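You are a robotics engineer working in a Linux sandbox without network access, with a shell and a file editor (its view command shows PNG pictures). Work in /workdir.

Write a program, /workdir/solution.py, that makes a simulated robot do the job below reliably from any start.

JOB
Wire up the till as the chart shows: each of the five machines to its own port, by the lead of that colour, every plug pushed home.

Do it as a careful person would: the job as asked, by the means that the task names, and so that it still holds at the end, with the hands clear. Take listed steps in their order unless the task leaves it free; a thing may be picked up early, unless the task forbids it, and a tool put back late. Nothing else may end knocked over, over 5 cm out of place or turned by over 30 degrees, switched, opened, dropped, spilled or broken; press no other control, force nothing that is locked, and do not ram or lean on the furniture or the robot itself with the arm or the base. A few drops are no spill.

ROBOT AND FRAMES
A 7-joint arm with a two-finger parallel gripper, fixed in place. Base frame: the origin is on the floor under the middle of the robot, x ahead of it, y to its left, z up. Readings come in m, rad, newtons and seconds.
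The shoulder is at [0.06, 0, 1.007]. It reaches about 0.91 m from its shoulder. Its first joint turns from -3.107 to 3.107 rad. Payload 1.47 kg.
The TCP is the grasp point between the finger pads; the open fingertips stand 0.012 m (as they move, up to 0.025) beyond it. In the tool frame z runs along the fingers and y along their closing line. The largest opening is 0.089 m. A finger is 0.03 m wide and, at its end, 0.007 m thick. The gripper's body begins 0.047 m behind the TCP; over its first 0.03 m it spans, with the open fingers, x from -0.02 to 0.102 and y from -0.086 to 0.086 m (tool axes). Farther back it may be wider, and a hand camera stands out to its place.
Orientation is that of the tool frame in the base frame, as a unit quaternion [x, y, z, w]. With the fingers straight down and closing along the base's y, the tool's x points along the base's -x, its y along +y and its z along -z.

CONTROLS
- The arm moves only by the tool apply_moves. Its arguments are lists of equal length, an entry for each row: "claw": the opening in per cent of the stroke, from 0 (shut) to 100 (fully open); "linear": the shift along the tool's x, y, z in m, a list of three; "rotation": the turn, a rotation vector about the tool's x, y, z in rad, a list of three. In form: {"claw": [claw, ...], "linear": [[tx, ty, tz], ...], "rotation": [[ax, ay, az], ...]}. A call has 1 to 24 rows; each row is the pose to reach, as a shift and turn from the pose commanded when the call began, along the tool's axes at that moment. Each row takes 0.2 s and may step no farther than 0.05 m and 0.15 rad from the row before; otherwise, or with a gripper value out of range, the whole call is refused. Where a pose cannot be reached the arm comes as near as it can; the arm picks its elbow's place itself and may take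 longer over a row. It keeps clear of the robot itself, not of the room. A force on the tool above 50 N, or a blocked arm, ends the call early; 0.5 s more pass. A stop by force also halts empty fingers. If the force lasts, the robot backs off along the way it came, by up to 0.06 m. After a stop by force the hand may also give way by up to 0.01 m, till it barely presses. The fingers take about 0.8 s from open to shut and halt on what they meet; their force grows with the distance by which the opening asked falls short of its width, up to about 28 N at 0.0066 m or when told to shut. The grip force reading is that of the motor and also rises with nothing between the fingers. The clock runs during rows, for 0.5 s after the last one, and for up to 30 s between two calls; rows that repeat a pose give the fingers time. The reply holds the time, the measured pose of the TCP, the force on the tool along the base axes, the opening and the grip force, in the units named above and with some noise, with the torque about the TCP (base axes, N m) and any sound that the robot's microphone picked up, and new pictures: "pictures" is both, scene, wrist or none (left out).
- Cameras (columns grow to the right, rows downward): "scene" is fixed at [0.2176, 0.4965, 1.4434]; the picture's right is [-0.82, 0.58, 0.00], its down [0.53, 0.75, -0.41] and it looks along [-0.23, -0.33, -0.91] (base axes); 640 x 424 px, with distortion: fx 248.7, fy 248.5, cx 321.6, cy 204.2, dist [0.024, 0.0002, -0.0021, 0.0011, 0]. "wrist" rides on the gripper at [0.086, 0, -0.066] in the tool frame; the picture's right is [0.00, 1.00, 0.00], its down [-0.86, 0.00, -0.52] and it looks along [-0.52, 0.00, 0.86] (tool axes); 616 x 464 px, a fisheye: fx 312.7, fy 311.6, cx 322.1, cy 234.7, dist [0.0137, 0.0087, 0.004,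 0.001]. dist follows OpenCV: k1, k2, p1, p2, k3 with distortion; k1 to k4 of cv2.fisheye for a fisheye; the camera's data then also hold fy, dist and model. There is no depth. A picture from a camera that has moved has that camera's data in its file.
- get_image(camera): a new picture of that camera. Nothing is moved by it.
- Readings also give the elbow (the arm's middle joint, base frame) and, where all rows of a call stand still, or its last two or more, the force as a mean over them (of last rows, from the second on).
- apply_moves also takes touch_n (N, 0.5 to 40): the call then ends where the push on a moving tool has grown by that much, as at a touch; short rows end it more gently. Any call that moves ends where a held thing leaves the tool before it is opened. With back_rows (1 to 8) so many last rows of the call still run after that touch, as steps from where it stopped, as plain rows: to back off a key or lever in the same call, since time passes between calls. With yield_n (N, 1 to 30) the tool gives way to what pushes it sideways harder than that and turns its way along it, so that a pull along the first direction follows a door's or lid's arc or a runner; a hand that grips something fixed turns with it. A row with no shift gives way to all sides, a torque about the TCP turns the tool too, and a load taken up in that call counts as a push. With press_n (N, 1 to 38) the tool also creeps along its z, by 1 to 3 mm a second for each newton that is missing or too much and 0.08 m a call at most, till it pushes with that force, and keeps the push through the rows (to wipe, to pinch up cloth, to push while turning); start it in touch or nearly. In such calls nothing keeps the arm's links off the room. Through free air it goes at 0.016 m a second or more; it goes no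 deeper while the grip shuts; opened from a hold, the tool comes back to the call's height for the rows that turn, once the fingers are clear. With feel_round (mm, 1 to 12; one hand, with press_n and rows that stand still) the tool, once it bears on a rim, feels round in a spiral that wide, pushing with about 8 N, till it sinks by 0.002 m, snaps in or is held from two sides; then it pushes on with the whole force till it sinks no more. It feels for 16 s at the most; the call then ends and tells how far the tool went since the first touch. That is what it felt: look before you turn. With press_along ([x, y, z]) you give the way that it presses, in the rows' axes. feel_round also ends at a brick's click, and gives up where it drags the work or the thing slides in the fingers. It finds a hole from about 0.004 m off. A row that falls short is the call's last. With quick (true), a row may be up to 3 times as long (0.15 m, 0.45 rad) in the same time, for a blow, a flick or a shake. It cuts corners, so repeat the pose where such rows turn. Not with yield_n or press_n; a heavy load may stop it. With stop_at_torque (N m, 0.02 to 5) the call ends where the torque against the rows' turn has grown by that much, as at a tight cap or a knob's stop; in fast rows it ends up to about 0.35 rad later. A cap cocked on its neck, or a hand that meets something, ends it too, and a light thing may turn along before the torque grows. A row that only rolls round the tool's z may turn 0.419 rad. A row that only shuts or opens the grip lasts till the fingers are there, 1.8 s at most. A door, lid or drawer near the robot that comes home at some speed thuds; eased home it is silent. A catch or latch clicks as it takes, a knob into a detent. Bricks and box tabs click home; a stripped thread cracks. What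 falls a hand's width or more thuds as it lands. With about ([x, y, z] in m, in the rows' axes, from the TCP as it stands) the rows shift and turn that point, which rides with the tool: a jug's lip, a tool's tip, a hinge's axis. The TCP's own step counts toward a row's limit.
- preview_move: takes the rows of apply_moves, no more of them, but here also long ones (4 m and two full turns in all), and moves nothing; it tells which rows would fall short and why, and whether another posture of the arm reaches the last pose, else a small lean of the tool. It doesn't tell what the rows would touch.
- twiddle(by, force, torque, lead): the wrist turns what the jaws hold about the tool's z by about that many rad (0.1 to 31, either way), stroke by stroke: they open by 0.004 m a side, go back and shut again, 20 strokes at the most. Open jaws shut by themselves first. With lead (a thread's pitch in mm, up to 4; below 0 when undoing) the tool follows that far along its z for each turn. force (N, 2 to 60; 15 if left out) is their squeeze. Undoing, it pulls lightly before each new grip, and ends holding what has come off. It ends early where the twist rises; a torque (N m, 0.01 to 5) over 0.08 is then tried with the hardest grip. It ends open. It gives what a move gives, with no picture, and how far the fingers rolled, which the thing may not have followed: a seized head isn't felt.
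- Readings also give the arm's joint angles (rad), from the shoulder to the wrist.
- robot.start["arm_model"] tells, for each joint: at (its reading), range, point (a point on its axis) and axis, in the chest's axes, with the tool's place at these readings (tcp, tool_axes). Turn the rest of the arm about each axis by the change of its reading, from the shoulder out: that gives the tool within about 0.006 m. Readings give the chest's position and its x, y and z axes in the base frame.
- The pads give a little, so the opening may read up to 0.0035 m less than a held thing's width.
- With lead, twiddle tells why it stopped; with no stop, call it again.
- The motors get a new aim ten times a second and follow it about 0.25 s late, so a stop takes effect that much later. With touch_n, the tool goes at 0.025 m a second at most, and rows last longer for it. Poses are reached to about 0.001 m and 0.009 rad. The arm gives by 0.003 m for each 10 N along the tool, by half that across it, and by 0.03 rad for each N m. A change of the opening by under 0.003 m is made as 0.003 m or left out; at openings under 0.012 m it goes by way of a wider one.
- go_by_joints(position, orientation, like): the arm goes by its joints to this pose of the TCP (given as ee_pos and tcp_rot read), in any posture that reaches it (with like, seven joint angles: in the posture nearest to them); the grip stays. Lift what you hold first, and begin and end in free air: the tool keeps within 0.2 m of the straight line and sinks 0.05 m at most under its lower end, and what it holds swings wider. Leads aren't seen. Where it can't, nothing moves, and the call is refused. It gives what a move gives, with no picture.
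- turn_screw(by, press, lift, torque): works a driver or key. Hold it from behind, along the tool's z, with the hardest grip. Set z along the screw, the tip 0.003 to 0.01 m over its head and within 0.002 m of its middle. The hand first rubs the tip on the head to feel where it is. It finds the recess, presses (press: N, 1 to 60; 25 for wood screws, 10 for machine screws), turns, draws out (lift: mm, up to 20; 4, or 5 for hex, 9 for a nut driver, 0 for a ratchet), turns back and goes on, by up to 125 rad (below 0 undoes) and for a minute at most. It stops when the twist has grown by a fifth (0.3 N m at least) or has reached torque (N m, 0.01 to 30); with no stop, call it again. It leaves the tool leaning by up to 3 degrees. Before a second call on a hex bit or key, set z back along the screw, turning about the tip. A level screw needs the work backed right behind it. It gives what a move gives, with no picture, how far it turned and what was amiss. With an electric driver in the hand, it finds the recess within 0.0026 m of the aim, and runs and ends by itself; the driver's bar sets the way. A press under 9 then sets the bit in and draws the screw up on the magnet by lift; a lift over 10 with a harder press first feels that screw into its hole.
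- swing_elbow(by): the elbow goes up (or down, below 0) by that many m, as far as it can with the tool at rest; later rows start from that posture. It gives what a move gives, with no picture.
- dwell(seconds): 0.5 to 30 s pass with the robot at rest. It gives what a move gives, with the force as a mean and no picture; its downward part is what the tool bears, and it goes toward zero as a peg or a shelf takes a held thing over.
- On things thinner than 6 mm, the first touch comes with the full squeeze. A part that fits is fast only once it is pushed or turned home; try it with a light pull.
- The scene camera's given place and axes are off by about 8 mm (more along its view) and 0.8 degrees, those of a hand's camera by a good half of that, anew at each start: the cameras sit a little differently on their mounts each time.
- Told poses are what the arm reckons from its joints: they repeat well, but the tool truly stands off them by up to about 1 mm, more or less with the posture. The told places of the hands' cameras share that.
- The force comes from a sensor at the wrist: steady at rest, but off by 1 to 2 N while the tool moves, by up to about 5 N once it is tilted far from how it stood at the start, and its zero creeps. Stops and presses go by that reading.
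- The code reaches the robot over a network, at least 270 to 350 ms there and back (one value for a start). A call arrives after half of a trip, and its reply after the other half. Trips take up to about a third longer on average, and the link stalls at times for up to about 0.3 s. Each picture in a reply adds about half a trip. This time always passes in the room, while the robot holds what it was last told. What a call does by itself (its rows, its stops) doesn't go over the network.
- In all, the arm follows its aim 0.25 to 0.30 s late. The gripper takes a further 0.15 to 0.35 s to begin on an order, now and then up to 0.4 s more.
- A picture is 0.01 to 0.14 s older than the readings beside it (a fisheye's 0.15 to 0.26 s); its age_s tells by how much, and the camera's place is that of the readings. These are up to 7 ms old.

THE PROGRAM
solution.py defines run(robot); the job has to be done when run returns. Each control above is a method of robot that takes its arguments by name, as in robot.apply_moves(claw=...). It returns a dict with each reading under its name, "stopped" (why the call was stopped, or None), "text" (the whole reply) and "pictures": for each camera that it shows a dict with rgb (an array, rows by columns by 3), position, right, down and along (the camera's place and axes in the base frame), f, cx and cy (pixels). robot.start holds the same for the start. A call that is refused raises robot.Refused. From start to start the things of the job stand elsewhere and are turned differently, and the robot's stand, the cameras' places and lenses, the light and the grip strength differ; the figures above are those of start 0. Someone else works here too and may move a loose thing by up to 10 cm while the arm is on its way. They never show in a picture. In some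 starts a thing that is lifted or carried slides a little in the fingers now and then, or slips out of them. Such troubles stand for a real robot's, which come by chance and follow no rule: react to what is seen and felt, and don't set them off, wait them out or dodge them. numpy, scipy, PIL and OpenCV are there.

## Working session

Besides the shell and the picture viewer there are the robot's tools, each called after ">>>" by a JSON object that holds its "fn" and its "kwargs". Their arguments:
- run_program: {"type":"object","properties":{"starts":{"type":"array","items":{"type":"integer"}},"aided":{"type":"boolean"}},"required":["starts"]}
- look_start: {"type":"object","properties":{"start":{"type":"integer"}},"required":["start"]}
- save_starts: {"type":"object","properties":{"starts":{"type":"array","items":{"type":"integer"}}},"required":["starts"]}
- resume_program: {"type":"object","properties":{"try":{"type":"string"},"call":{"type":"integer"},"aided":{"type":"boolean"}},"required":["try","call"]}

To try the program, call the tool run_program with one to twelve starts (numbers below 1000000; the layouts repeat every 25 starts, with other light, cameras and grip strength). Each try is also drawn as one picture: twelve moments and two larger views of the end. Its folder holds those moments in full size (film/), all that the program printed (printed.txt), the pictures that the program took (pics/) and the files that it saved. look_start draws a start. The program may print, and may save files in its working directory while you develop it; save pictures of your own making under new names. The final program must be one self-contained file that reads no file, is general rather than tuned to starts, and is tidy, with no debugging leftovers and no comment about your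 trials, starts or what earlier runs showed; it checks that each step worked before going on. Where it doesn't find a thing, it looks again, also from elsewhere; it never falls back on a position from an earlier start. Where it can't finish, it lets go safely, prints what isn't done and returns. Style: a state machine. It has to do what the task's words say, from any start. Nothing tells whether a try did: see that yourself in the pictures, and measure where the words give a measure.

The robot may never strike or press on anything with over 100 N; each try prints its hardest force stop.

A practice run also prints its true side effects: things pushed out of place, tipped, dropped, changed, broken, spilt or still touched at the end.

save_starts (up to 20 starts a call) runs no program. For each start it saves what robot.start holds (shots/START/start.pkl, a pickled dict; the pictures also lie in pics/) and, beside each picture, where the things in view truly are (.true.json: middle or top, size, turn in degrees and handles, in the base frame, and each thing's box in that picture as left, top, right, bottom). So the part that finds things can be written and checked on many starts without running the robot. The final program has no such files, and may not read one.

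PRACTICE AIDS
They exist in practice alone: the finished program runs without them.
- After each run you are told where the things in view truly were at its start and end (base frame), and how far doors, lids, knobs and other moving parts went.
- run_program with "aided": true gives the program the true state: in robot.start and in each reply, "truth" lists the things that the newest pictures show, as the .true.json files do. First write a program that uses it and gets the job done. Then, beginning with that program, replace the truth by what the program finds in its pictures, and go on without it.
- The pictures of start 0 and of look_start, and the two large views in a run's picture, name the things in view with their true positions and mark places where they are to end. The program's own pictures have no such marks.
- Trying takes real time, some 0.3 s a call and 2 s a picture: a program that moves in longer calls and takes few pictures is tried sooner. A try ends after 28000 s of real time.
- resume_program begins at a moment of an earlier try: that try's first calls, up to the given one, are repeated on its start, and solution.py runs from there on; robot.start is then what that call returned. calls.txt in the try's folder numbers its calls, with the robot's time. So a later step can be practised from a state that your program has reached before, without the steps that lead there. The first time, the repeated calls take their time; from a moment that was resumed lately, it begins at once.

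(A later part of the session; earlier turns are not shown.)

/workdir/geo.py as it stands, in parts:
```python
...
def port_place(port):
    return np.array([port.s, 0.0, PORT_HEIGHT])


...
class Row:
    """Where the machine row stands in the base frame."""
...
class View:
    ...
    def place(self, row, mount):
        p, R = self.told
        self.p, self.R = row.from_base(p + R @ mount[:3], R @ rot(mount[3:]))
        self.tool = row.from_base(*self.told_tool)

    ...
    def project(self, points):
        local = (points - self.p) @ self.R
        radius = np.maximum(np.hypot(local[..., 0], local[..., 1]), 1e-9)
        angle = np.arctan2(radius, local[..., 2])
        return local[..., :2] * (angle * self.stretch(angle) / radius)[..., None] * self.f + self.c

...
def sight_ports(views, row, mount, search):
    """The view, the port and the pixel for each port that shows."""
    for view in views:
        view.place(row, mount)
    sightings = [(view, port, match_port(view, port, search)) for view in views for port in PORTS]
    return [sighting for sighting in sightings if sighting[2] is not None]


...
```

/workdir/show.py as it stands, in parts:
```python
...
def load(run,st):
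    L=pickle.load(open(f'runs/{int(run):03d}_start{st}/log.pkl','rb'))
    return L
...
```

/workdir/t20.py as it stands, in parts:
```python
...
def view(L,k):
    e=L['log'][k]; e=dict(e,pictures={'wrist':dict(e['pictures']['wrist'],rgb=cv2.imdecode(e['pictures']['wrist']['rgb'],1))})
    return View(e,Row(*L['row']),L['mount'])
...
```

```bash
cd /workdir && cat see.py
```

```text
# ---------------------------------------------------------------- finding plugs and cables

CELL, CABLE_STEP = 0.001, 0.006
CORNER = np.array([-0.52, -0.03])
GRID = np.stack(np.meshgrid(CORNER[0] + CELL * np.arange(1000), CORNER[1] + CELL * np.arange(380), [0.0], indexing="ij"), -1)[:, :, 0]
TABLE, UNSEEN = "table", "unseen"
CODES = {name: code for code, name in enumerate([UNSEEN, TABLE, *LEADS])}
# Each paint's direction in log(red / green) and log(blue / green), counted from the table's colour, and its least strength.
HUES = {"red": ((0.995, 0.1), 0.27), "blue": ((-0.7, 0.715), 0.45), "yellow": ((0.05, -1.0), 0.27), "green": ((-0.96, -0.29), 0.25)}
Plug = namedtuple("Plug", "colour place yaw pitch score")


def cell_of(place):
    return np.clip(np.rint((place[..., :2] - CORNER) / CELL).astype(int), 0, np.array(GRID.shape[:2]) - 1)


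def disc(radius):
    return cv2.getStructuringElement(cv2.MORPH_ELLIPSE, (2 * radius + 1,) * 2)


def unhidden(view):
    """The part of the picture that the hand leaves free."""
    free = np.zeros(view.rgb.shape[:2], np.uint8)
    cv2.circle(free, np.rint(view.c).astype(int).tolist(), int(1.05 * view.f[0]), 1, -1)
    p, R = view.tool
    for part in hand_parts(view.opening)[4:]:
        cv2.fillConvexPoly(free, cv2.convexHull(np.rint(view.project(p + part @ R.T)).astype(np.int32)), 0)
    free[-20:] = 0
    return cv2.erode(free, disc(4), borderValue=0)


class Map:
    """What a view shows at a level above the table, cell by cell: a lead's colour, the table, or nothing."""

    def __init__(self, view, level=PLUG_HEIGHT / 2):
        self.eye, self.level = view.p, level
        points = GRID + level * UP
        s, d = GRID[..., 0], GRID[..., 1]
        seen = (view.sample(unhidden(view), points, cv2.INTER_NEAREST) > 0) & (d > 0.005)
        seen &= np.linalg.norm(points - view.p, axis=2) < 1.9 * (view.p[2] - level)
        light = np.log(cv2.GaussianBlur(view.sample(view.rgb, points).astype(np.float32), (0, 0), 0.6) + 8)
        light -= np.median(light[seen & (abs(s) < 0.4) & (d < 0.28)], axis=0)
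        tint = light[..., (0, 2)] - light[..., 1:2]
        bright = light.mean(2)
        self.codes = np.full(seen.shape, CODES[TABLE], np.uint8)
        for colour, (hue, least) in HUES.items():
            self.codes[tint @ hue > np.maximum(least, 0.88 * np.linalg.norm(tint, axis=2))] = CODES[colour]
        plain = self.codes == CODES[TABLE]
        ground = np.where(seen & plain & (bright > -0.7), bright, 0.0)
        dark = cv2.medianBlur(np.clip(128 + 100 * ground, 0, 255).astype(np.uint8), 45) / 100 - 1.28 - bright
        black = (cv2.erode(plain.astype(np.uint8), disc(2)) > 0) & (dark > 0.15) & (dark + tint @ (-1.2, 1.8) > 0.62)
        self.codes[black | plain & (dark > 0.6) & (cv2.dilate(black.astype(np.uint8), disc(2)) > 0)] = CODES["black"]
        bare = seen & (np.linalg.norm(tint, axis=2) < 0.08) & (bright > -0.6)
        _, parts, stats, _ = cv2.connectedComponentsWithStats(cv2.morphologyEx(bare.astype(np.uint8), cv2.MORPH_OPEN, disc(4)))
        top = np.isin(parts, np.unique(parts[(parts > 0) & (abs(s) < 0.39) & (d < 0.29)]))
        hull = cv2.convexHull(np.argwhere(top | (abs(s) < 0.39) & (d < 0.28))[:, ::-1].astype(np.int32))
        self.codes[~seen | (cv2.fillConvexPoly(np.zeros(seen.shape, np.uint8), hull, 1) == 0)] = CODES[UNSEEN]

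    def patch(self, place, yaw, length, width):
        """The cells of a rectangle."""
        a, b = np.meshgrid(*(np.linspace(-size / 2, size / 2, round(size / CELL) + 1) for size in (length, width)))
        cells = cell_of(place + a[..., None] * heading(yaw) + b[..., None] * heading(yaw + np.pi / 2))
        return self.codes[cells[..., 0], cells[..., 1]]

    def shadow_of(self, points):
        """Where points above or below the level show on it."""
        return self.eye + (points - self.eye) * ((self.level - self.eye[2]) / (points[:, 2] - self.eye[2]))[:, None]

    def blot(self, box):
        """Marks what a box hides as unseen."""
        corners = np.array([(s, d, h) for s in box[0:2] for d in box[2:4] for h in box[4:6]])
        outline = cv2.convexHull(cell_of(self.shadow_of(corners))[:, ::-1].astype(np.int32))
        cv2.fillConvexPoly(self.codes, outline, CODES[UNSEEN])
        cv2.polylines(self.codes, [outline], True, CODES[UNSEEN], 4)

    def fill_in(self, other):
        self.codes = np.where(self.codes == CODES[UNSEEN], other.codes, self.codes)

    def match(self, plug, reach):
        """How well a plug's outline fits the cells of its colour, for each shift by up to reach cells."""
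        half, size, width = 40, 81, LEADS[plug.colour].width
        i, j = cell_of(plug.place)
        patch = np.pad(self.codes, half + reach)[i:i + size + 2 * reach, j:j + size + 2 * reach]
        axes = tool_axes(plug.yaw, plug.pitch, 0.0)

        def outline(back, front, across, high):
            corners = np.array([(a, b, c) for a in (back, front) for b in (-across / 2, across / 2) for c in (-high / 2, high / 2)])
            cells = (self.shadow_of(plug.place + corners @ axes.T) - plug.place)[:, 1::-1] / CELL + half
            fine = cv2.fillConvexPoly(np.zeros((4 * size, 4 * size), np.float32), cv2.convexHull(np.rint(4 * cells + 1.5).astype(np.int32)), 1.0)
            return cv2.resize(fine, (size, size), interpolation=cv2.INTER_AREA)

        body = outline(-PLUG_LENGTH / 2, PLUG_LENGTH / 2, width, PLUG_HEIGHT - 0.002)
        tail = outline(-0.038, -0.019, 0.002, 0.002)
        rim = cv2.dilate(body, disc(4)) * (1 - body) * (1 - outline(-0.03, 0.0, 0.009, 0.006))
        weight = 0.85 * (body - rim) / (body.sum() + rim.sum()) + 0.15 * tail / tail.sum()
        evidence = (patch == CODES[plug.colour]).astype(np.float32) - (patch == CODES[TABLE])
        return cv2.matchTemplate(evidence, weight, cv2.TM_CCORR)

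    def plugs(self, colour):
        """The plugs of a colour, supposing them to lie flat on the table."""
        mask = cv2.morphologyEx((self.codes == CODES[colour]).astype(np.uint8), cv2.MORPH_CLOSE, disc(2))
        _, _, stats, centres = cv2.connectedComponentsWithStats(cv2.morphologyEx(mask, cv2.MORPH_OPEN, disc(4)))
        found = []
        for stat, centre in zip(stats[1:], centres[1:]):
            if 100 < stat[4] < 1500:
                rough = fit_plug([self], colour, CORNER + centre[::-1] * CELL, 12, np.arange(-np.pi, np.pi, np.pi / 12))
                found.append(orient([self], rough))
        return [plug for plug in found if plug.score > 0.45]

    def cable(self, plug):
        """Points along the cable behind a plug, each with the yaw that leads back towards the plug."""
        own = cv2.blur((self.codes == CODES[plug.colour]).astype(np.float32), (3, 3))
        turns, ahead = np.linspace(-0.4, 0.4, 17), np.arange(1, 21)[:, None] * CELL
        place, yaw, points = plug.place - heading(plug.yaw) * PLUG_LENGTH / 2, plug.yaw, []
        while len(points) < 50:
            support = [own[tuple(cell_of(place - ahead * heading(yaw + turn)).T)].mean() - 0.1 * abs(turn) for turn in turns]
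            if max(support) < 0.15 and len(points) > 4:
                break
            yaw += turns[np.argmax(support)]
            place = place - CABLE_STEP * heading(yaw)
            points.append((place, yaw))
        return points

    def crowded(self, colour, place, yaw, length, width):
        """Whether another lead shows where the fingers would stand round a thing of this length and width."""
        codes = self.patch(place, yaw, length, width + 0.026)
        return ((codes > CODES[TABLE]) & (codes != CODES[colour])).sum() > 20

    def hidden(self, plug):
        """Whether a part of a plug's top doesn't show."""
        codes = self.patch(plug.place, plug.yaw, PLUG_LENGTH - 0.006, LEADS[plug.colour].width - 0.004)
        return (codes == CODES[plug.colour]).mean() < 0.96

    def free_spot(self, near, colour=TABLE, allowed=True):
        """A place with room round it, close to near. Only the given colour may lie there."""
        free = (self.codes == CODES[TABLE]) | (self.codes == CODES[colour])
        room = cv2.distanceTransform(cv2.morphologyEx(free.astype(np.uint8), cv2.MORPH_CLOSE, disc(1)), cv2.DIST_L2, 3) * CELL
        allowed = allowed & (abs(GRID[..., 0] + 0.02) < 0.38) & (abs(GRID[..., 1] - 0.165) < 0.08)
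        merit = np.minimum(room, 0.038) - 0.12 * distance(GRID, near) - 1.0 * ~allowed
        return GRID[np.unravel_index(merit.argmax(), merit.shape)]

    def seat_gap(self, port):
        """How far the plug in a port stands out from home, or None if there is no plug. For a map at the ports' level."""
        i, j = cell_of(np.array([port.s, 0.0]))
        widths = (self.codes[i - 18:i + 19, j:j + 60] == CODES[port.colour]).sum(0)
        body = np.percentile(widths[17:28], 75)
        if body < 0.85 * LEADS[port.colour].width / CELL:
            return None
        # The plug's back is where the width drops to that of the cable's sleeve.
        wide = np.clip((widths[27:48] - SLEEVE_WIDTH / CELL) / (body - SLEEVE_WIDTH / CELL) * 2 - 0.5, 0, 1)
        gap = (26.5 + np.minimum.accumulate(wide * (widths[27:48] < body + 6)).sum()) * CELL - PLUG_LENGTH
        return gap if gap < LEADS[port.colour].nose else None


def fit_plug(maps, colour, guess, reach, yaws, pitches=(0.0,), lifts=(0.0,)):
    """The plug near a guess that best fits the maps; in doubt it lies flat. Pitch raises its nose, lift all of it."""
    fits = []
    for yaw, pitch, lift in product(yaws, pitches, lifts):
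        height = lift + (PLUG_HEIGHT * np.cos(pitch) + PLUG_LENGTH * abs(np.sin(pitch))) / 2
        plug = Plug(colour, GRID[tuple(cell_of(guess))] + UP * height, yaw, pitch, None)
        scores = np.mean([table.match(plug, reach) for table in maps], axis=0)
        shift = np.array(np.unravel_index(scores.argmax(), scores.shape)) - reach
        fits.append(plug._replace(place=plug.place + np.r_[shift * CELL, 0], score=scores.max()))
    return max(fits, key=lambda plug: plug.score - 0.025 * (plug.place[2] > PLUG_HEIGHT / 2 + 0.0001))


def orient(maps, rough):
    """The plug that lies along the line of a rough one. Its back is the end at which the cable leaves."""
    fits = [fit_plug(maps, rough.colour, rough.place, 16, rough.yaw + turn + np.arange(-0.21, 0.22, 0.03)) for turn in (0, np.pi)]
    return max(fits, key=lambda plug: plug.score + 0.015 * min(max(len(table.cable(plug)) for table in maps), 15))


class Scene:
    """What some views show: the gap of each plug in a port, the loose plugs by colour, and a map of the table."""

    def __init__(self, views, ports):
        self.views, self.gaps = views, {}
        self.raised = [Map(view, PORT_HEIGHT) for view in views] if ports else []
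        for port in ports:
            gaps = [gap for gap in (m.seat_gap(port) for m in self.maps_near(port, 0.21)) if gap is not None]
            if gaps:
                self.gaps[port] = gaps[0]
        maps = [self.map_of(view) for view in views]
        self.loose = {colour: self.best_plugs(maps, colour) for colour in LEADS}
        self.table = maps[0]
        self.table.codes = np.max([table.codes for table in maps], axis=0)

    def maps_near(self, port, reach):
        """The maps at the ports' level that were taken near a port, the nearest first."""
        return sorted((m for m in self.raised if abs(m.eye[0] - port.s) < reach), key=lambda m: np.linalg.norm(m.eye - port_place(port)))

    def pitch(self, port):
        """How far the plug in a port points up. That needs close views from several sides."""
        middle, lever = port_place(port) + OUT * (self.gaps[port] + PLUG_LENGTH / 2), (PLUG_LENGTH + LEADS[port.colour].nose) / 2
        plugs = [Plug(port.colour, middle - UP * pitch * lever, 0.0, pitch, None) for pitch in np.linspace(-0.2, 0.2, 21)]
        return max(plugs, key=lambda plug: sum(m.match(plug, 2) for m in self.maps_near(port, 0.24)).max()).pitch

    def map_of(self, view):
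        """A map of the table without the plugs that sit in ports."""
        table = Map(view)
        for port in self.gaps:
            table.blot(seated_box(port))
        return table

    def free_ends(self, colour):
        return sum(port.colour == colour and port not in self.gaps for port in PORTS)

    def best_plugs(self, maps, colour):
        if not self.free_ends(colour):
            return []
        sightings = [(plug.score - 0.5 * distance(plug.place, table.eye), plug) for table in maps for plug in table.plugs(colour)]
        plugs = []
        for _, plug in sorted(sightings, key=lambda sighting: -sighting[0]):
            if all(distance(plug.place, other.place) > 0.025 for other in plugs):
                plugs.append(plug)
        return plugs[:self.free_ends(colour)]

    def obstacles(self):
        return MACHINES + [seated_box(port) for port in self.gaps]
```

```bash
cd /workdir && for f in runs/02[5-7]_*/log.txt runs/036_*/log.txt; do grep -B1 "out of reach" $f | grep -v '^--' | paste - - | sed -E 's/ F \[[^]]*\]//; s/out of reach, approached as far as the arm can//; s/\(1 is at the shoulder\)//' | cut -c1-230 | sed "s|^|${f:5:12} |"; done | awk '{k=$3; c[k]++; if(c[k]<=8) print} END{for(k in c) print k, c[k]}'
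```

```text
025_start201 #45 raise_elbow/carry t113 [190.3, 48.9, 90.0] [0.0, 0.38, 0.0] w16.0 q3 -0.40 q4 1.95 q7 0.63   	       : row 1
025_start201 #188 raise_elbow/carry t471 [315.2, 48.3, 88.9] [0.01, 0.55, 0.0] w17.9 q3 -0.34 q4 1.68 q7 1.10   	       : row 1
025_start204 #138 raise_elbow/carry t353 [315.9, 48.6, 88.7] [0.0, 0.54, -0.0] w18.0 q3 -0.32 q4 1.67 q7 1.13   	       : row 1
025_start205 #33 raise_elbow/carry t90 [190.6, 49.1, 90.8] [0.0, 0.38, 0.0] w15.8 q3 -0.44 q4 1.81 q7 0.66   	       : row 1
025_start205 #112 raise_elbow/carry t289 [314.8, 48.3, 89.6] [-0.0, 0.55, 0.0] w18.2 q3 -0.23 q4 1.48 q7 1.19   	       : row 1
025_start212 #183 raise_elbow/carry t452 [315.0, 48.4, 92.5] [0.0, 0.55, 0.0] w18.0 q3 -0.13 q4 1.47 q7 1.11   	       : row 1
025_start217 #178 raise_elbow/carry t448 [315.3, 47.9, 89.4] [0.01, 0.54, 0.0] w18.0 q3 -0.08 q4 1.47 q7 1.13   	       : row 1
025_start218 #149 raise_elbow/carry t380 [314.8, 48.1, 90.2] [-0.01, 0.55, -0.0] w18.0 q3 -0.31 q4 1.66 q7 0.99   	       : row 1
026_start219 #72 carry t183 [350.7, 146.0, 89.2] [0.6, 0.55, -0.0] w18.0 q3 -0.43 q4 2.17 q7 0.43 touch_n=6  	       : row 20 (row 20: the arm would meet the robot's body; short by 0.004 m and 0.052 rad)
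036_start419 #88 carry t226 [351.4, 147.6, 88.1] [0.61, 0.55, -0.01] w17.9 q3 -0.44 q4 2.17 q7 0.43 touch_n=6  	       : row 20 (row 20: the arm would meet the robot's body; short by 0.004 m and 0.052 rad)
carry 2
raise_elbow/carry 53
```

```bash
cd /workdir && ls runs/037_start377372/ runs/037_start377372/film | head -40; ls runs/037_start377372/pics | wc -l; cat runs/037_start377372/printed.txt; cat seq.py
```

```text
runs/037_start377372/:
calls.txt
film
film.png
pics
printed.txt
solution.py

runs/037_start377372/film:
00_0s.png
01_115s.png
02_237s.png
03_610s.png
04_937s.png
05_1436s.png
06_1977s.png
07_2849s.png
08_3332s.png
09_4098s.png
10_4784s.png
11_5592s.png
828
Not done: the yellow lead is not home in the till.
Not done: the green lead is not home in the till.
Not done: the yellow lead is not home in the card reader.
Not done: the green lead is not home in the display.
"""seq.py RUNDIR first count [step] : montage of a try's wrist pictures -> v/seq.png"""
import sys,glob,cv2,numpy as np,re
ps=sorted(glob.glob('/workdir/runs/%s/pics/*wrist.png'%sys.argv[1]),key=lambda p:int(re.findall(r'(\d+)_wrist',p)[0]))
a,n=int(sys.argv[2]),int(sys.argv[3]); st=int(sys.argv[4]) if len(sys.argv)>4 else 1
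tiles=[]
for k in range(a,min(a+n*st,len(ps)),st):
    t=cv2.resize(cv2.imread(ps[k])[:400],(385,250),interpolation=cv2.INTER_AREA); cv2.putText(t,'%d:%s'%(k,re.findall(r'(\d+)_wrist',ps[k])[0]),(5,242),0,0.6,(255,255,255),2); tiles.append(t)
tiles+=[0*tiles[0]]*(-len(tiles)%5)
cv2.imwrite('/workdir/v/seq.png',np.vstack([np.hstack(tiles[i:i+5]) for i in range(0,len(tiles),5)]))
```

View /workdir/runs/037_start377372/film.png

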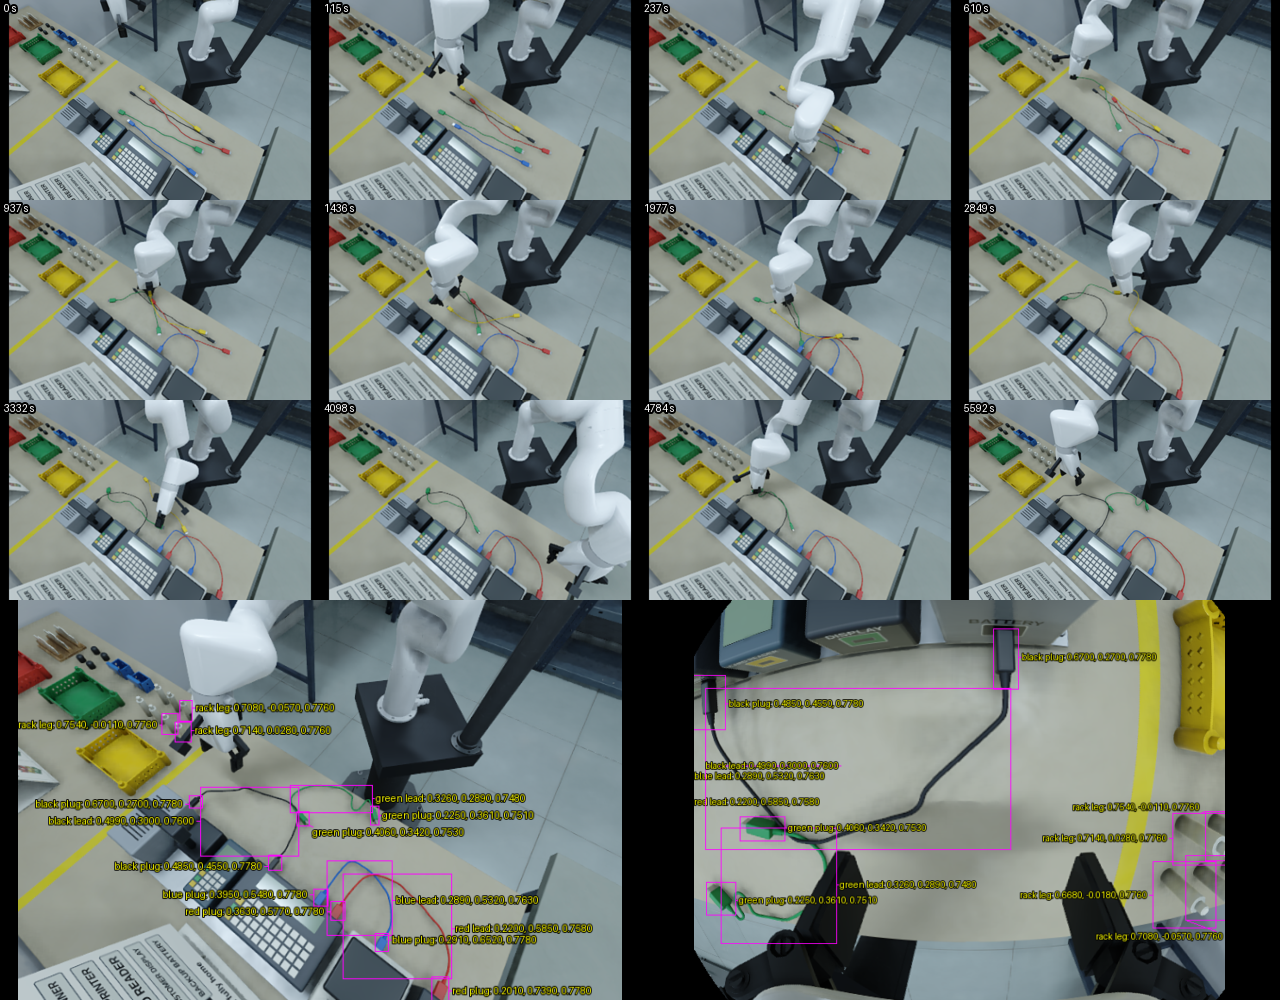

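```bash
cd /workdir && awk '$2>3200 && $2<4100 && /get_image/{n++} $2<=3200 && /get_image/{m++} END{print m,n}' runs/037_start377372/calls.txt; cat > t33.py <<'EOF'
import glob,re,cv2,numpy as np
ps=sorted(glob.glob('runs/037_start377372/pics/*wrist.png'),key=lambda p:int(re.findall(r'(\d+)_wrist',p)[0]))
print(len(ps))
out=[]
for k,p in enumerate(ps):
    im=cv2.imread(p); h,s,v=np.moveaxis(cv2.cvtColor(im,cv2.COLOR_BGR2HSV).astype(int),-1,0)
    out.append(int(((s>110)&(h>17)&(h<36))[150:400,150:470].sum()))
print(list(enumerate(out))[200:])
EOF
python t33.py | cut -c1-3500
```

```text
199 41
413
[(200, 1172), (201, 600), (202, 1308), (203, 1271), (204, 1136), (205, 597), (206, 1335), (207, 1299), (208, 1216), (209, 1210), (210, 592), (211, 1283), (212, 1298), (213, 1201), (214, 591), (215, 2128), (216, 1692), (217, 1336), (218, 718), (219, 2576), (220, 2022), (221, 1154), (222, 732), (223, 2375), (224, 2037), (225, 1129), (226, 714), (227, 2324), (228, 2221), (229, 1166), (230, 650), (231, 2320), (232, 2728), (233, 1313), (234, 650), (235, 2321), (236, 2298), (237, 0), (238, 0), (239, 0), (240, 0), (241, 0), (242, 0), (243, 0), (244, 0), (245, 0), (246, 0), (247, 0), (248, 0), (249, 0), (250, 0), (251, 0), (252, 0), (253, 0), (254, 0), (255, 0), (256, 0), (257, 0), (258, 0), (259, 0), (260, 0), (261, 0), (262, 0), (263, 0), (264, 0), (265, 0), (266, 0), (267, 0), (268, 0), (269, 0), (270, 0), (271, 1), (272, 0), (273, 0), (274, 0), (275, 0), (276, 0), (277, 0), (278, 0), (279, 0), (280, 0), (281, 0), (282, 0), (283, 0), (284, 0), (285, 0), (286, 0), (287, 0), (288, 0), (289, 0), (290, 0), (291, 0), (292, 0), (293, 0), (294, 0), (295, 2566), (296, 0), (297, 0), (298, 0), (299, 0), (300, 506), (301, 0), (302, 0), (303, 1274), (304, 56), (305, 0), (306, 0), (307, 0), (308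, 0), (309, 0), (310, 0), (311, 0), (312, 23), (313, 0), (314, 0), (315, 69), (316, 6421), (317, 0), (318, 0), (319, 7), (320, 5487), (321, 0), (322, 0), (323, 0), (324, 0), (325, 0), (326, 0), (327, 0), (328, 0), (329, 0), (330, 0), (331, 0), (332, 0), (333, 0), (334, 0), (335, 0), (336, 0), (337, 0), (338, 0), (339, 0), (340, 0), (341, 0), (342, 0), (343, 0), (344, 0), (345, 0), (346, 0), (347, 0), (348, 0), (349, 0), (350, 0), (351, 0), (352, 0), (353, 0), (354, 0), (355, 0), (356, 0), (357, 0), (358, 0), (359, 0), (360, 0), (361, 0), (362, 0), (363, 0), (364, 0), (365, 0), (366, 0), (367, 4776), (368, 0), (369, 0), (370, 0), (371, 62), (372, 0), (373, 0), (374, 0), (375, 0), (376, 0), (377, 0), (378, 0), (379, 0), (380, 0), (381, 0), (382, 0), (383, 0), (384, 0), (385, 0), (386, 0), (387, 0), (388, 0), (389, 0), (390, 0), (391, 0), (392, 0), (393, 0), (394, 0), (395, 0), (396, 0), (397, 0), (398, 0), (399, 0), (400, 0), (401, 0), (402, 0), (403, 0), (404, 0), (405, 0), (406, 0), (407, 0), (408, 0), (409, 0), (410, 0), (411, 0), (412, 0)]
```

```bash
cd /workdir && python seq.py 037_start377372 225 15; awk '/get_image/{n++} n>=235 && n<=238' runs/037_start377372/calls.txt
```

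```text
1599 3975.2 s get_image
1600 3977.4 s apply_moves
1601 3977.7 s get_image
1602 3980.9 s apply_moves
1603 3983.3 s apply_moves
1604 3985.4 s apply_moves
1605 4004.4 s apply_moves
1606 4006.9 s apply_moves
1607 4008.2 s apply_moves
1608 4010.9 s apply_moves
1609 4013.4 s apply_moves
1610 4015.3 s apply_moves
1611 4016.7 s apply_moves
1612 4019.6 s apply_moves
1613 4022.1 s apply_moves
1614 4023.9 s apply_moves
1615 4025.4 s apply_moves
1616 4027.8 s apply_moves
1617 4030.2 s apply_moves
1618 4032.1 s apply_moves
1619 4033.6 s apply_moves
1620 4036.2 s apply_moves
1621 4038.7 s apply_moves
1622 4040.5 s apply_moves
1623 4042.1 s apply_moves
1624 4044.8 s apply_moves
1625 4047.2 s apply_moves
1626 4049.0 s apply_moves
1627 4050.7 s apply_moves
1628 4053.3 s apply_moves
1629 4055.7 s apply_moves
1630 4057.6 s apply_moves
1631 4059.2 s apply_moves
1632 4061.9 s apply_moves
1633 4064.3 s apply_moves
1634 4066.0 s apply_moves
1635 4068.2 s apply_moves
1636 4075.5 s apply_moves
1637 4076.7 s apply_moves
1638 4079.4 s apply_moves
1639 4081.5 s apply_moves
1640 4083.3 s apply_moves
1641 4088.1 s apply_moves
1642 4088.4 s get_image
1643 4091.3 s go_by_joints
1644 4091.7 s get_image
1645 4094.9 s apply_moves
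```

View /workdir/v/seq.png

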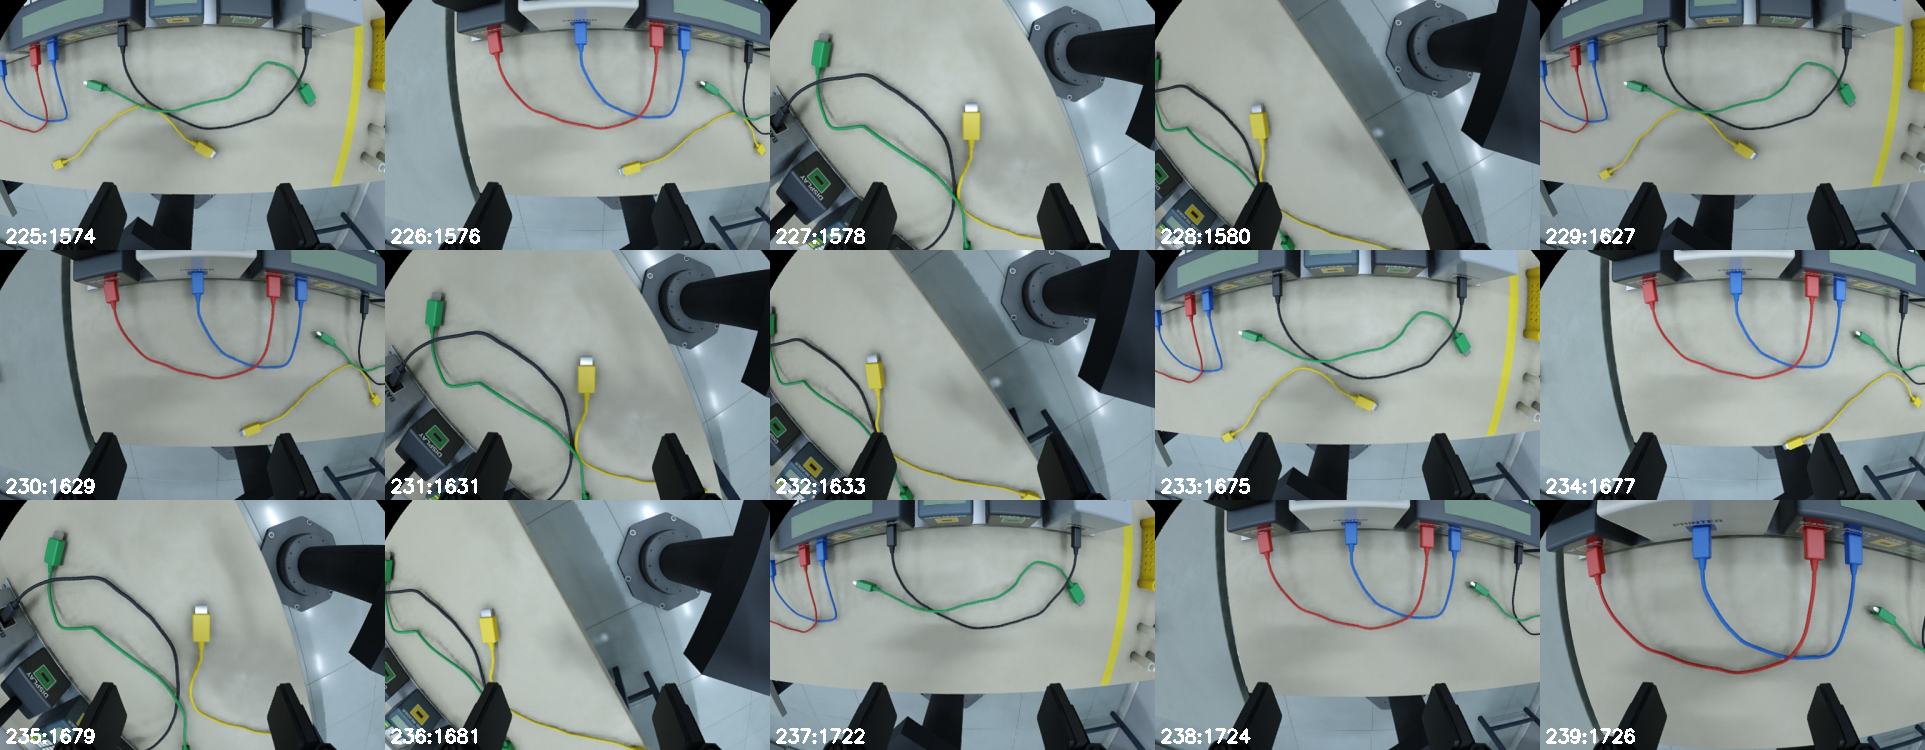

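```bash
cd /workdir && cat t29.py; grep -h SEEN runs/02[4-7]_*/log.txt runs/036_*/log.txt | grep -oE '[a-z]{3}\(-?[0-9]+,[0-9]+' | awk -F, '{d=int($2/10)*10; if(d>=220) c[d]++} END{for(k in c) print k,c[k]}' | sort -n; for f in runs/02[4-7]_*/log.txt runs/036_*/log.txt; do m=$(grep -h SEEN $f | grep -oE '[a-z]{3}\(-?[0-9]+,[0-9]+' | awk -F, '{if($2>m)m=$2} END{print m}'); [ "${m:-0}" -gt 255 ] && echo $f $m; done
```

```text
"""calibration under exaggerated mounting errors"""
import sys,glob,time
exec(open('t20.py').read().split("if __name__")[0])
cv2.setNumThreads(1)
part=int(sys.argv[1]); rng=np.random.default_rng(part); done=set(); n=0
for d in sorted(glob.glob('runs/0*_start*/log.pkl'),reverse=True):
    r=int(d[5:8]); s=int(d.split('start')[1].split('/')[0])
    if r<18 or r in(20,22,23) or s in done: continue
    done.add(s); n+=1
    if n%2!=part: continue
    L=pickle.load(open(d,'rb')); ks=[k for k,e in enumerate(L['log']) if 'fit_row' in e['tag']][:5]
    views=[view(L,k) for k in [ks[0]-1]+ks]; true=Row(*L['row']); m=L['mount']
    want=rng.normal(0,1,6)*[.005,.005,.013,.013,.013,.013]
    if s==207: want=m; true=Row(0.4353,0.5269,0.7393,0.7852)
    for v in views:
        p,R=v.told; p,R=p+R@m[:3],R@rot(m[3:]); R2=R@rot(-want[3:]); v.told=(p-R2@want[:3],R2)
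    views[0].place(BASE,np.zeros(6)); rough,sc=spot_row(views[0]); t=time.time()
    row=focused(views[1:],rough,np.zeros(6),0.028); k=len(sight_ports(views[1:],row,np.zeros(6),0.028))
    fit=calibrate(views[1:],row,np.zeros(6),0.01,(0.028,0.008,0.003))
    print(s,'mount',(want[:3]*1000).round(),'spot %.1f'%sc,'rough',(true.from_base(rough.origin,np.eye(3))[0]*1000).round(),'n',k,'views',len({v for v,_,_ in sight_ports(views[1:],*fit,0.003)}) if fit else 0,
          'FAIL' if not fit else ('err',(true.from_base(fit[0].origin,np.eye(3))[0]*1000).round(1).tolist(),(fit[1][:3]*1000).round().tolist()),'%.0fs'%(time.time()-t),flush=True)
220 274
230 195
240 159
250 96
260 281
270 14
runs/024_start124/log.txt 268
runs/024_start5019/log.txt 261
runs/025_start204/log.txt 261
runs/025_start205/log.txt 263
runs/025_start212/log.txt 271
runs/025_start217/log.txt 256
runs/025_start221/log.txt 264
runs/025_start223/log.txt 268
runs/025_start224/log.txt 267
runs/025_start324/log.txt 267
runs/025_start424/log.txt 267
runs/026_start202/log.txt 269
runs/026_start219/log.txt 261
runs/027_start216/log.txt 260
runs/027_start220/log.txt 261
runs/027_start320/log.txt 261
runs/027_start324/log.txt 267
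runs/036_start402/log.txt 268
runs/036_start419/log.txt 260
runs/036_start421/log.txt 264
```

```bash
cd /workdir && cat t20.py | head -30; cat > t34.py <<'EOF'
"""how well the calibration is determined"""
import sys,glob,time
exec(open('t20.py').read().split("if __name__")[0])
cv2.setNumThreads(1)
part=int(sys.argv[1])
fs=['runs/038_start377372/log.pkl']*(part==0)+sorted(glob.glob('runs/02[57]_start*/log.pkl')+glob.glob('runs/036_start*/log.pkl'))[part::2]
for d in fs:
    L=pickle.load(open(d,'rb')); ks=[k for k,e in enumerate(L['log']) if 'fit_row' in e['tag']][:5]
    views=[view(L,k) for k in ks]; x=np.r_[L['mount'],L['row']]
    seen=sight_ports(views,Row(*x[6:]),x[:6],0.003); out=[]
    for drop in [None,0,1,2,3,4]:
        def misfit(x):
            for v in views: v.place(Row(*x[6:]),x[:6])
            e=[v.project(port_place(p))-px for v,p,px in seen if drop is None or v is not views[drop]]
            return np.concatenate(e+[x[:3]/0.01,x[3:6]/0.02,[(x[8]-L['row'][2])/0.01]])
        f=least_squares(misfit,x,loss='soft_l1',f_scale=0.5,x_scale=0.001)
        C=np.linalg.inv(f.jac.T@f.jac); out.append('%.1f(%.1f)'%(1000*np.sqrt(np.diag(C)[6:8].sum()),1000*np.linalg.norm(f.x[6:8]-x[6:8])))
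    print(d[5:-8],len(seen),[sum(v is w for v,_,_ in seen) for w in views],' '.join(out),flush=True)
EOF
(python t34.py 0 > v/a.txt 2>&1 &) ; python t34.py 1 > v/b.txt 2>&1; sleep 5; cat v/a.txt v/b.txt
```

```text
import pickle,sys
exec(open('geo.py').read()); exec(open('see.py').read())
PAL=np.array([(90,90,90),(200,200,190),(0,0,255),(255,80,0),(0,220,255),(0,160,0),(0,0,0)],np.uint8)
def view(L,k):
    e=L['log'][k]; e=dict(e,pictures={'wrist':dict(e['pictures']['wrist'],rgb=cv2.imdecode(e['pictures']['wrist']['rgb'],1))})
    return View(e,Row(*L['row']),L['mount'])
def panel(v,c,colour,label,w=60,h=40,z=3):
    m=Map(v); i,j=cell_of(np.array(c))
    S,D=np.meshgrid(c[0]-np.arange(-w*z,w*z)*0.001/z,c[1]+np.arange(-h*z,h*z)*0.001/z)
    G=np.stack([S,D,0*S+0.006],-1)
    im=v.sample(v.rgb,G,cv2.INTER_CUBIC)[...,::-1].copy(); im=(255*(im/255.)**0.7).astype(np.uint8)
    cs=cell_of(G); cm=PAL[m.codes[cs[...,0],cs[...,1]]]
    txt=' '.join('%d,%d,%d|%.2f'%(*(p.place[:2]*1000),np.degrees(p.yaw),p.score) for p in m.plugs(colour) if distance(p.place,np.array(c))<0.06)
    cv2.putText(im,label+' '+txt,(5,15),0,0.45,(0,0,255),1)
    return np.vstack([im,cm])
if __name__=='__main__':
    L=pickle.load(open(f'runs/{int(sys.argv[1]):03d}_start{sys.argv[2]}/log.pkl','rb')); c=[float(x)/1000 for x in sys.argv[4].split(',')]
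    cv2.imwrite('v/k.png',np.hstack([panel(view(L,int(k)),c,sys.argv[3],k) for k in sys.argv[5:]]))
038_start377372 26 [6, 5, 4, 7, 4] 16.1(0.5) 16.3(0.4) 16.3(0.3) 16.2(0.6) 16.4(0.9) 16.4(0.5)
025_start201 31 [6, 4, 6, 7, 8] 0.4(0.4) 0.5(0.2) 0.5(0.3) 0.5(0.5) 1.7(0.6) 0.5(0.4)
025_start205 26 [5, 4, 4, 6, 7] 0.5(0.1) 0.5(0.1) 0.6(0.1) 0.5(0.3) 1.8(0.3) 0.5(0.1)
025_start217 29 [6, 4, 5, 6, 8] 0.5(0.2) 0.6(0.2) 0.6(0.2) 0.5(0.4) 1.7(0.4) 0.6(0.2)
025_start221 31 [6, 4, 6, 7, 8] 0.4(0.3) 0.5(0.2) 0.5(0.2) 0.5(0.5) 1.7(0.2) 0.5(0.3)
025_start223 28 [6, 4, 5, 6, 7] 0.5(0.3) 0.6(0.3) 0.5(0.2) 0.5(0.4) 1.8(0.9) 0.5(0.3)
025_start324 29 [6, 4, 5, 6, 8] 0.4(0.2) 0.5(0.2) 0.5(0.2) 0.5(0.1) 1.6(1.1) 0.5(0.2)
027_start207 29 [6, 4, 5, 6, 8] 0.4(0.3) 0.5(0.4) 0.5(0.2) 0.5(0.3) 1.6(0.3) 0.4(0.3)
027_start216 30 [6, 4, 5, 7, 8] 0.4(0.0) 0.5(0.2) 0.5(0.1) 0.5(0.1) 1.8(0.1) 0.5(0.1)
027_start303 29 [6, 4, 5, 6, 8] 0.4(0.3) 0.5(0.1) 0.5(0.5) 0.5(0.5) 1.8(1.4) 0.5(0.4)
027_start309 31 [6, 4, 6, 7, 8] 0.4(0.2) 0.5(0.2) 0.5(0.3) 0.5(0.3) 1.7(0.7) 0.5(0.2)
027_start311 29 [6, 4, 5, 6, 8] 0.5(0.3) 0.5(0.0) 0.5(0.4) 0.5(0.4) 1.6(0.2) 0.5(0.3)
027_start320 30 [6, 4, 6, 6, 8] 0.4(0.2) 0.5(0.1) 0.5(0.2) 0.5(0.3) 1.7(0.6) 0.5(0.2)
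036_start400 29 [6, 4, 6, 5, 8] 0.4(0.4) 0.5(0.2) 0.5(0.3) 0.5(0.5) 1.7(0.2) 0.5(0.4)
036_start403 30 [6, 4, 6, 6, 8] 0.5(0.4) 0.5(0.2) 0.5(0.5) 0.5(0.6) 1.7(0.6) 0.5(0.4)
036_start419 28 [5, 4, 5, 6, 8] 0.5(0.5) 0.5(0.8) 0.7(0.4) 0.6(0.3) 1.8(2.1) 0.6(0.7)
036_start428 30 [6, 4, 5, 7, 8] 0.4(0.0) 0.6(0.1) 0.5(0.2) 0.5(0.2) 1.8(2.1) 0.5(0.1)
025_start204 28 [5, 4, 5, 6, 8] 0.4(0.3) 0.5(0.3) 0.5(0.3) 0.5(0.4) 1.7(1.0) 0.5(0.3)
025_start212 29 [6, 4, 5, 6, 8] 0.4(0.4) 0.5(0.3) 0.5(0.3) 0.5(0.4) 1.7(0.8) 0.5(0.4)
025_start218 28 [5, 4, 5, 6, 8] 0.4(0.2) 0.5(0.2) 0.5(0.2) 0.5(0.3) 1.6(0.6) 0.5(0.2)
025_start222 31 [6, 4, 6, 7, 8] 0.4(0.4) 0.5(0.5) 0.5(0.3) 0.5(0.6) 1.6(1.7) 0.5(0.4)
025_start224 29 [6, 4, 5, 6, 8] 0.4(0.2) 0.5(0.1) 0.5(0.1) 0.5(0.3) 1.7(0.6) 0.5(0.2)
025_start424 23 [5, 4, 4, 5, 5] 0.5(0.2) 0.6(0.1) 0.6(0.2) 0.6(0.3) 1.8(1.2) 0.6(0.2)
027_start211 30 [6, 4, 5, 7, 8] 0.5(0.2) 0.5(0.1) 0.5(0.3) 0.5(0.4) 1.8(0.2) 0.6(0.2)
027_start220 30 [6, 4, 6, 6, 8] 0.5(0.3) 0.5(0.0) 0.6(0.2) 0.5(0.5) 1.9(1.0) 0.5(0.3)
027_start307 30 [6, 4, 6, 6, 8] 0.5(0.3) 0.6(0.1) 0.5(0.3) 0.5(0.5) 1.7(0.5) 0.6(0.3)
027_start310 31 [7, 4, 5, 7, 8] 0.4(0.2) 0.5(0.1) 0.5(0.3) 0.5(0.3) 1.7(0.9) 0.4(0.2)
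027_start315 28 [6, 4, 5, 6, 7] 0.5(0.1) 0.5(0.1) 0.5(0.1) 0.5(0.2) 1.8(0.2) 0.5(0.1)
027_start324 29 [6, 4, 5, 6, 8] 0.4(0.1) 0.5(0.1) 0.5(0.1) 0.5(0.0) 1.7(0.1) 0.5(0.3)
036_start402 30 [6, 4, 5, 7, 8] 0.4(0.1) 0.5(0.1) 0.5(0.2) 0.5(0.2) 1.6(1.0) 0.5(0.2)
036_start413 26 [5, 4, 5, 6, 6] 0.6(0.4) 0.6(0.1) 0.6(0.5) 0.6(0.7) 1.9(0.8) 0.6(0.4)
036_start421 29 [6, 4, 6, 6, 7] 0.5(0.2) 0.5(0.0) 0.6(0.3) 0.6(0.4) 1.8(0.5) 0.6(0.3)
036_start543203 30 [6, 4, 6, 6, 8] 0.4(0.2) 0.5(0.2) 0.5(0.2) 0.5(0.3) 1.7(0.2) 0.5(0.2)
```

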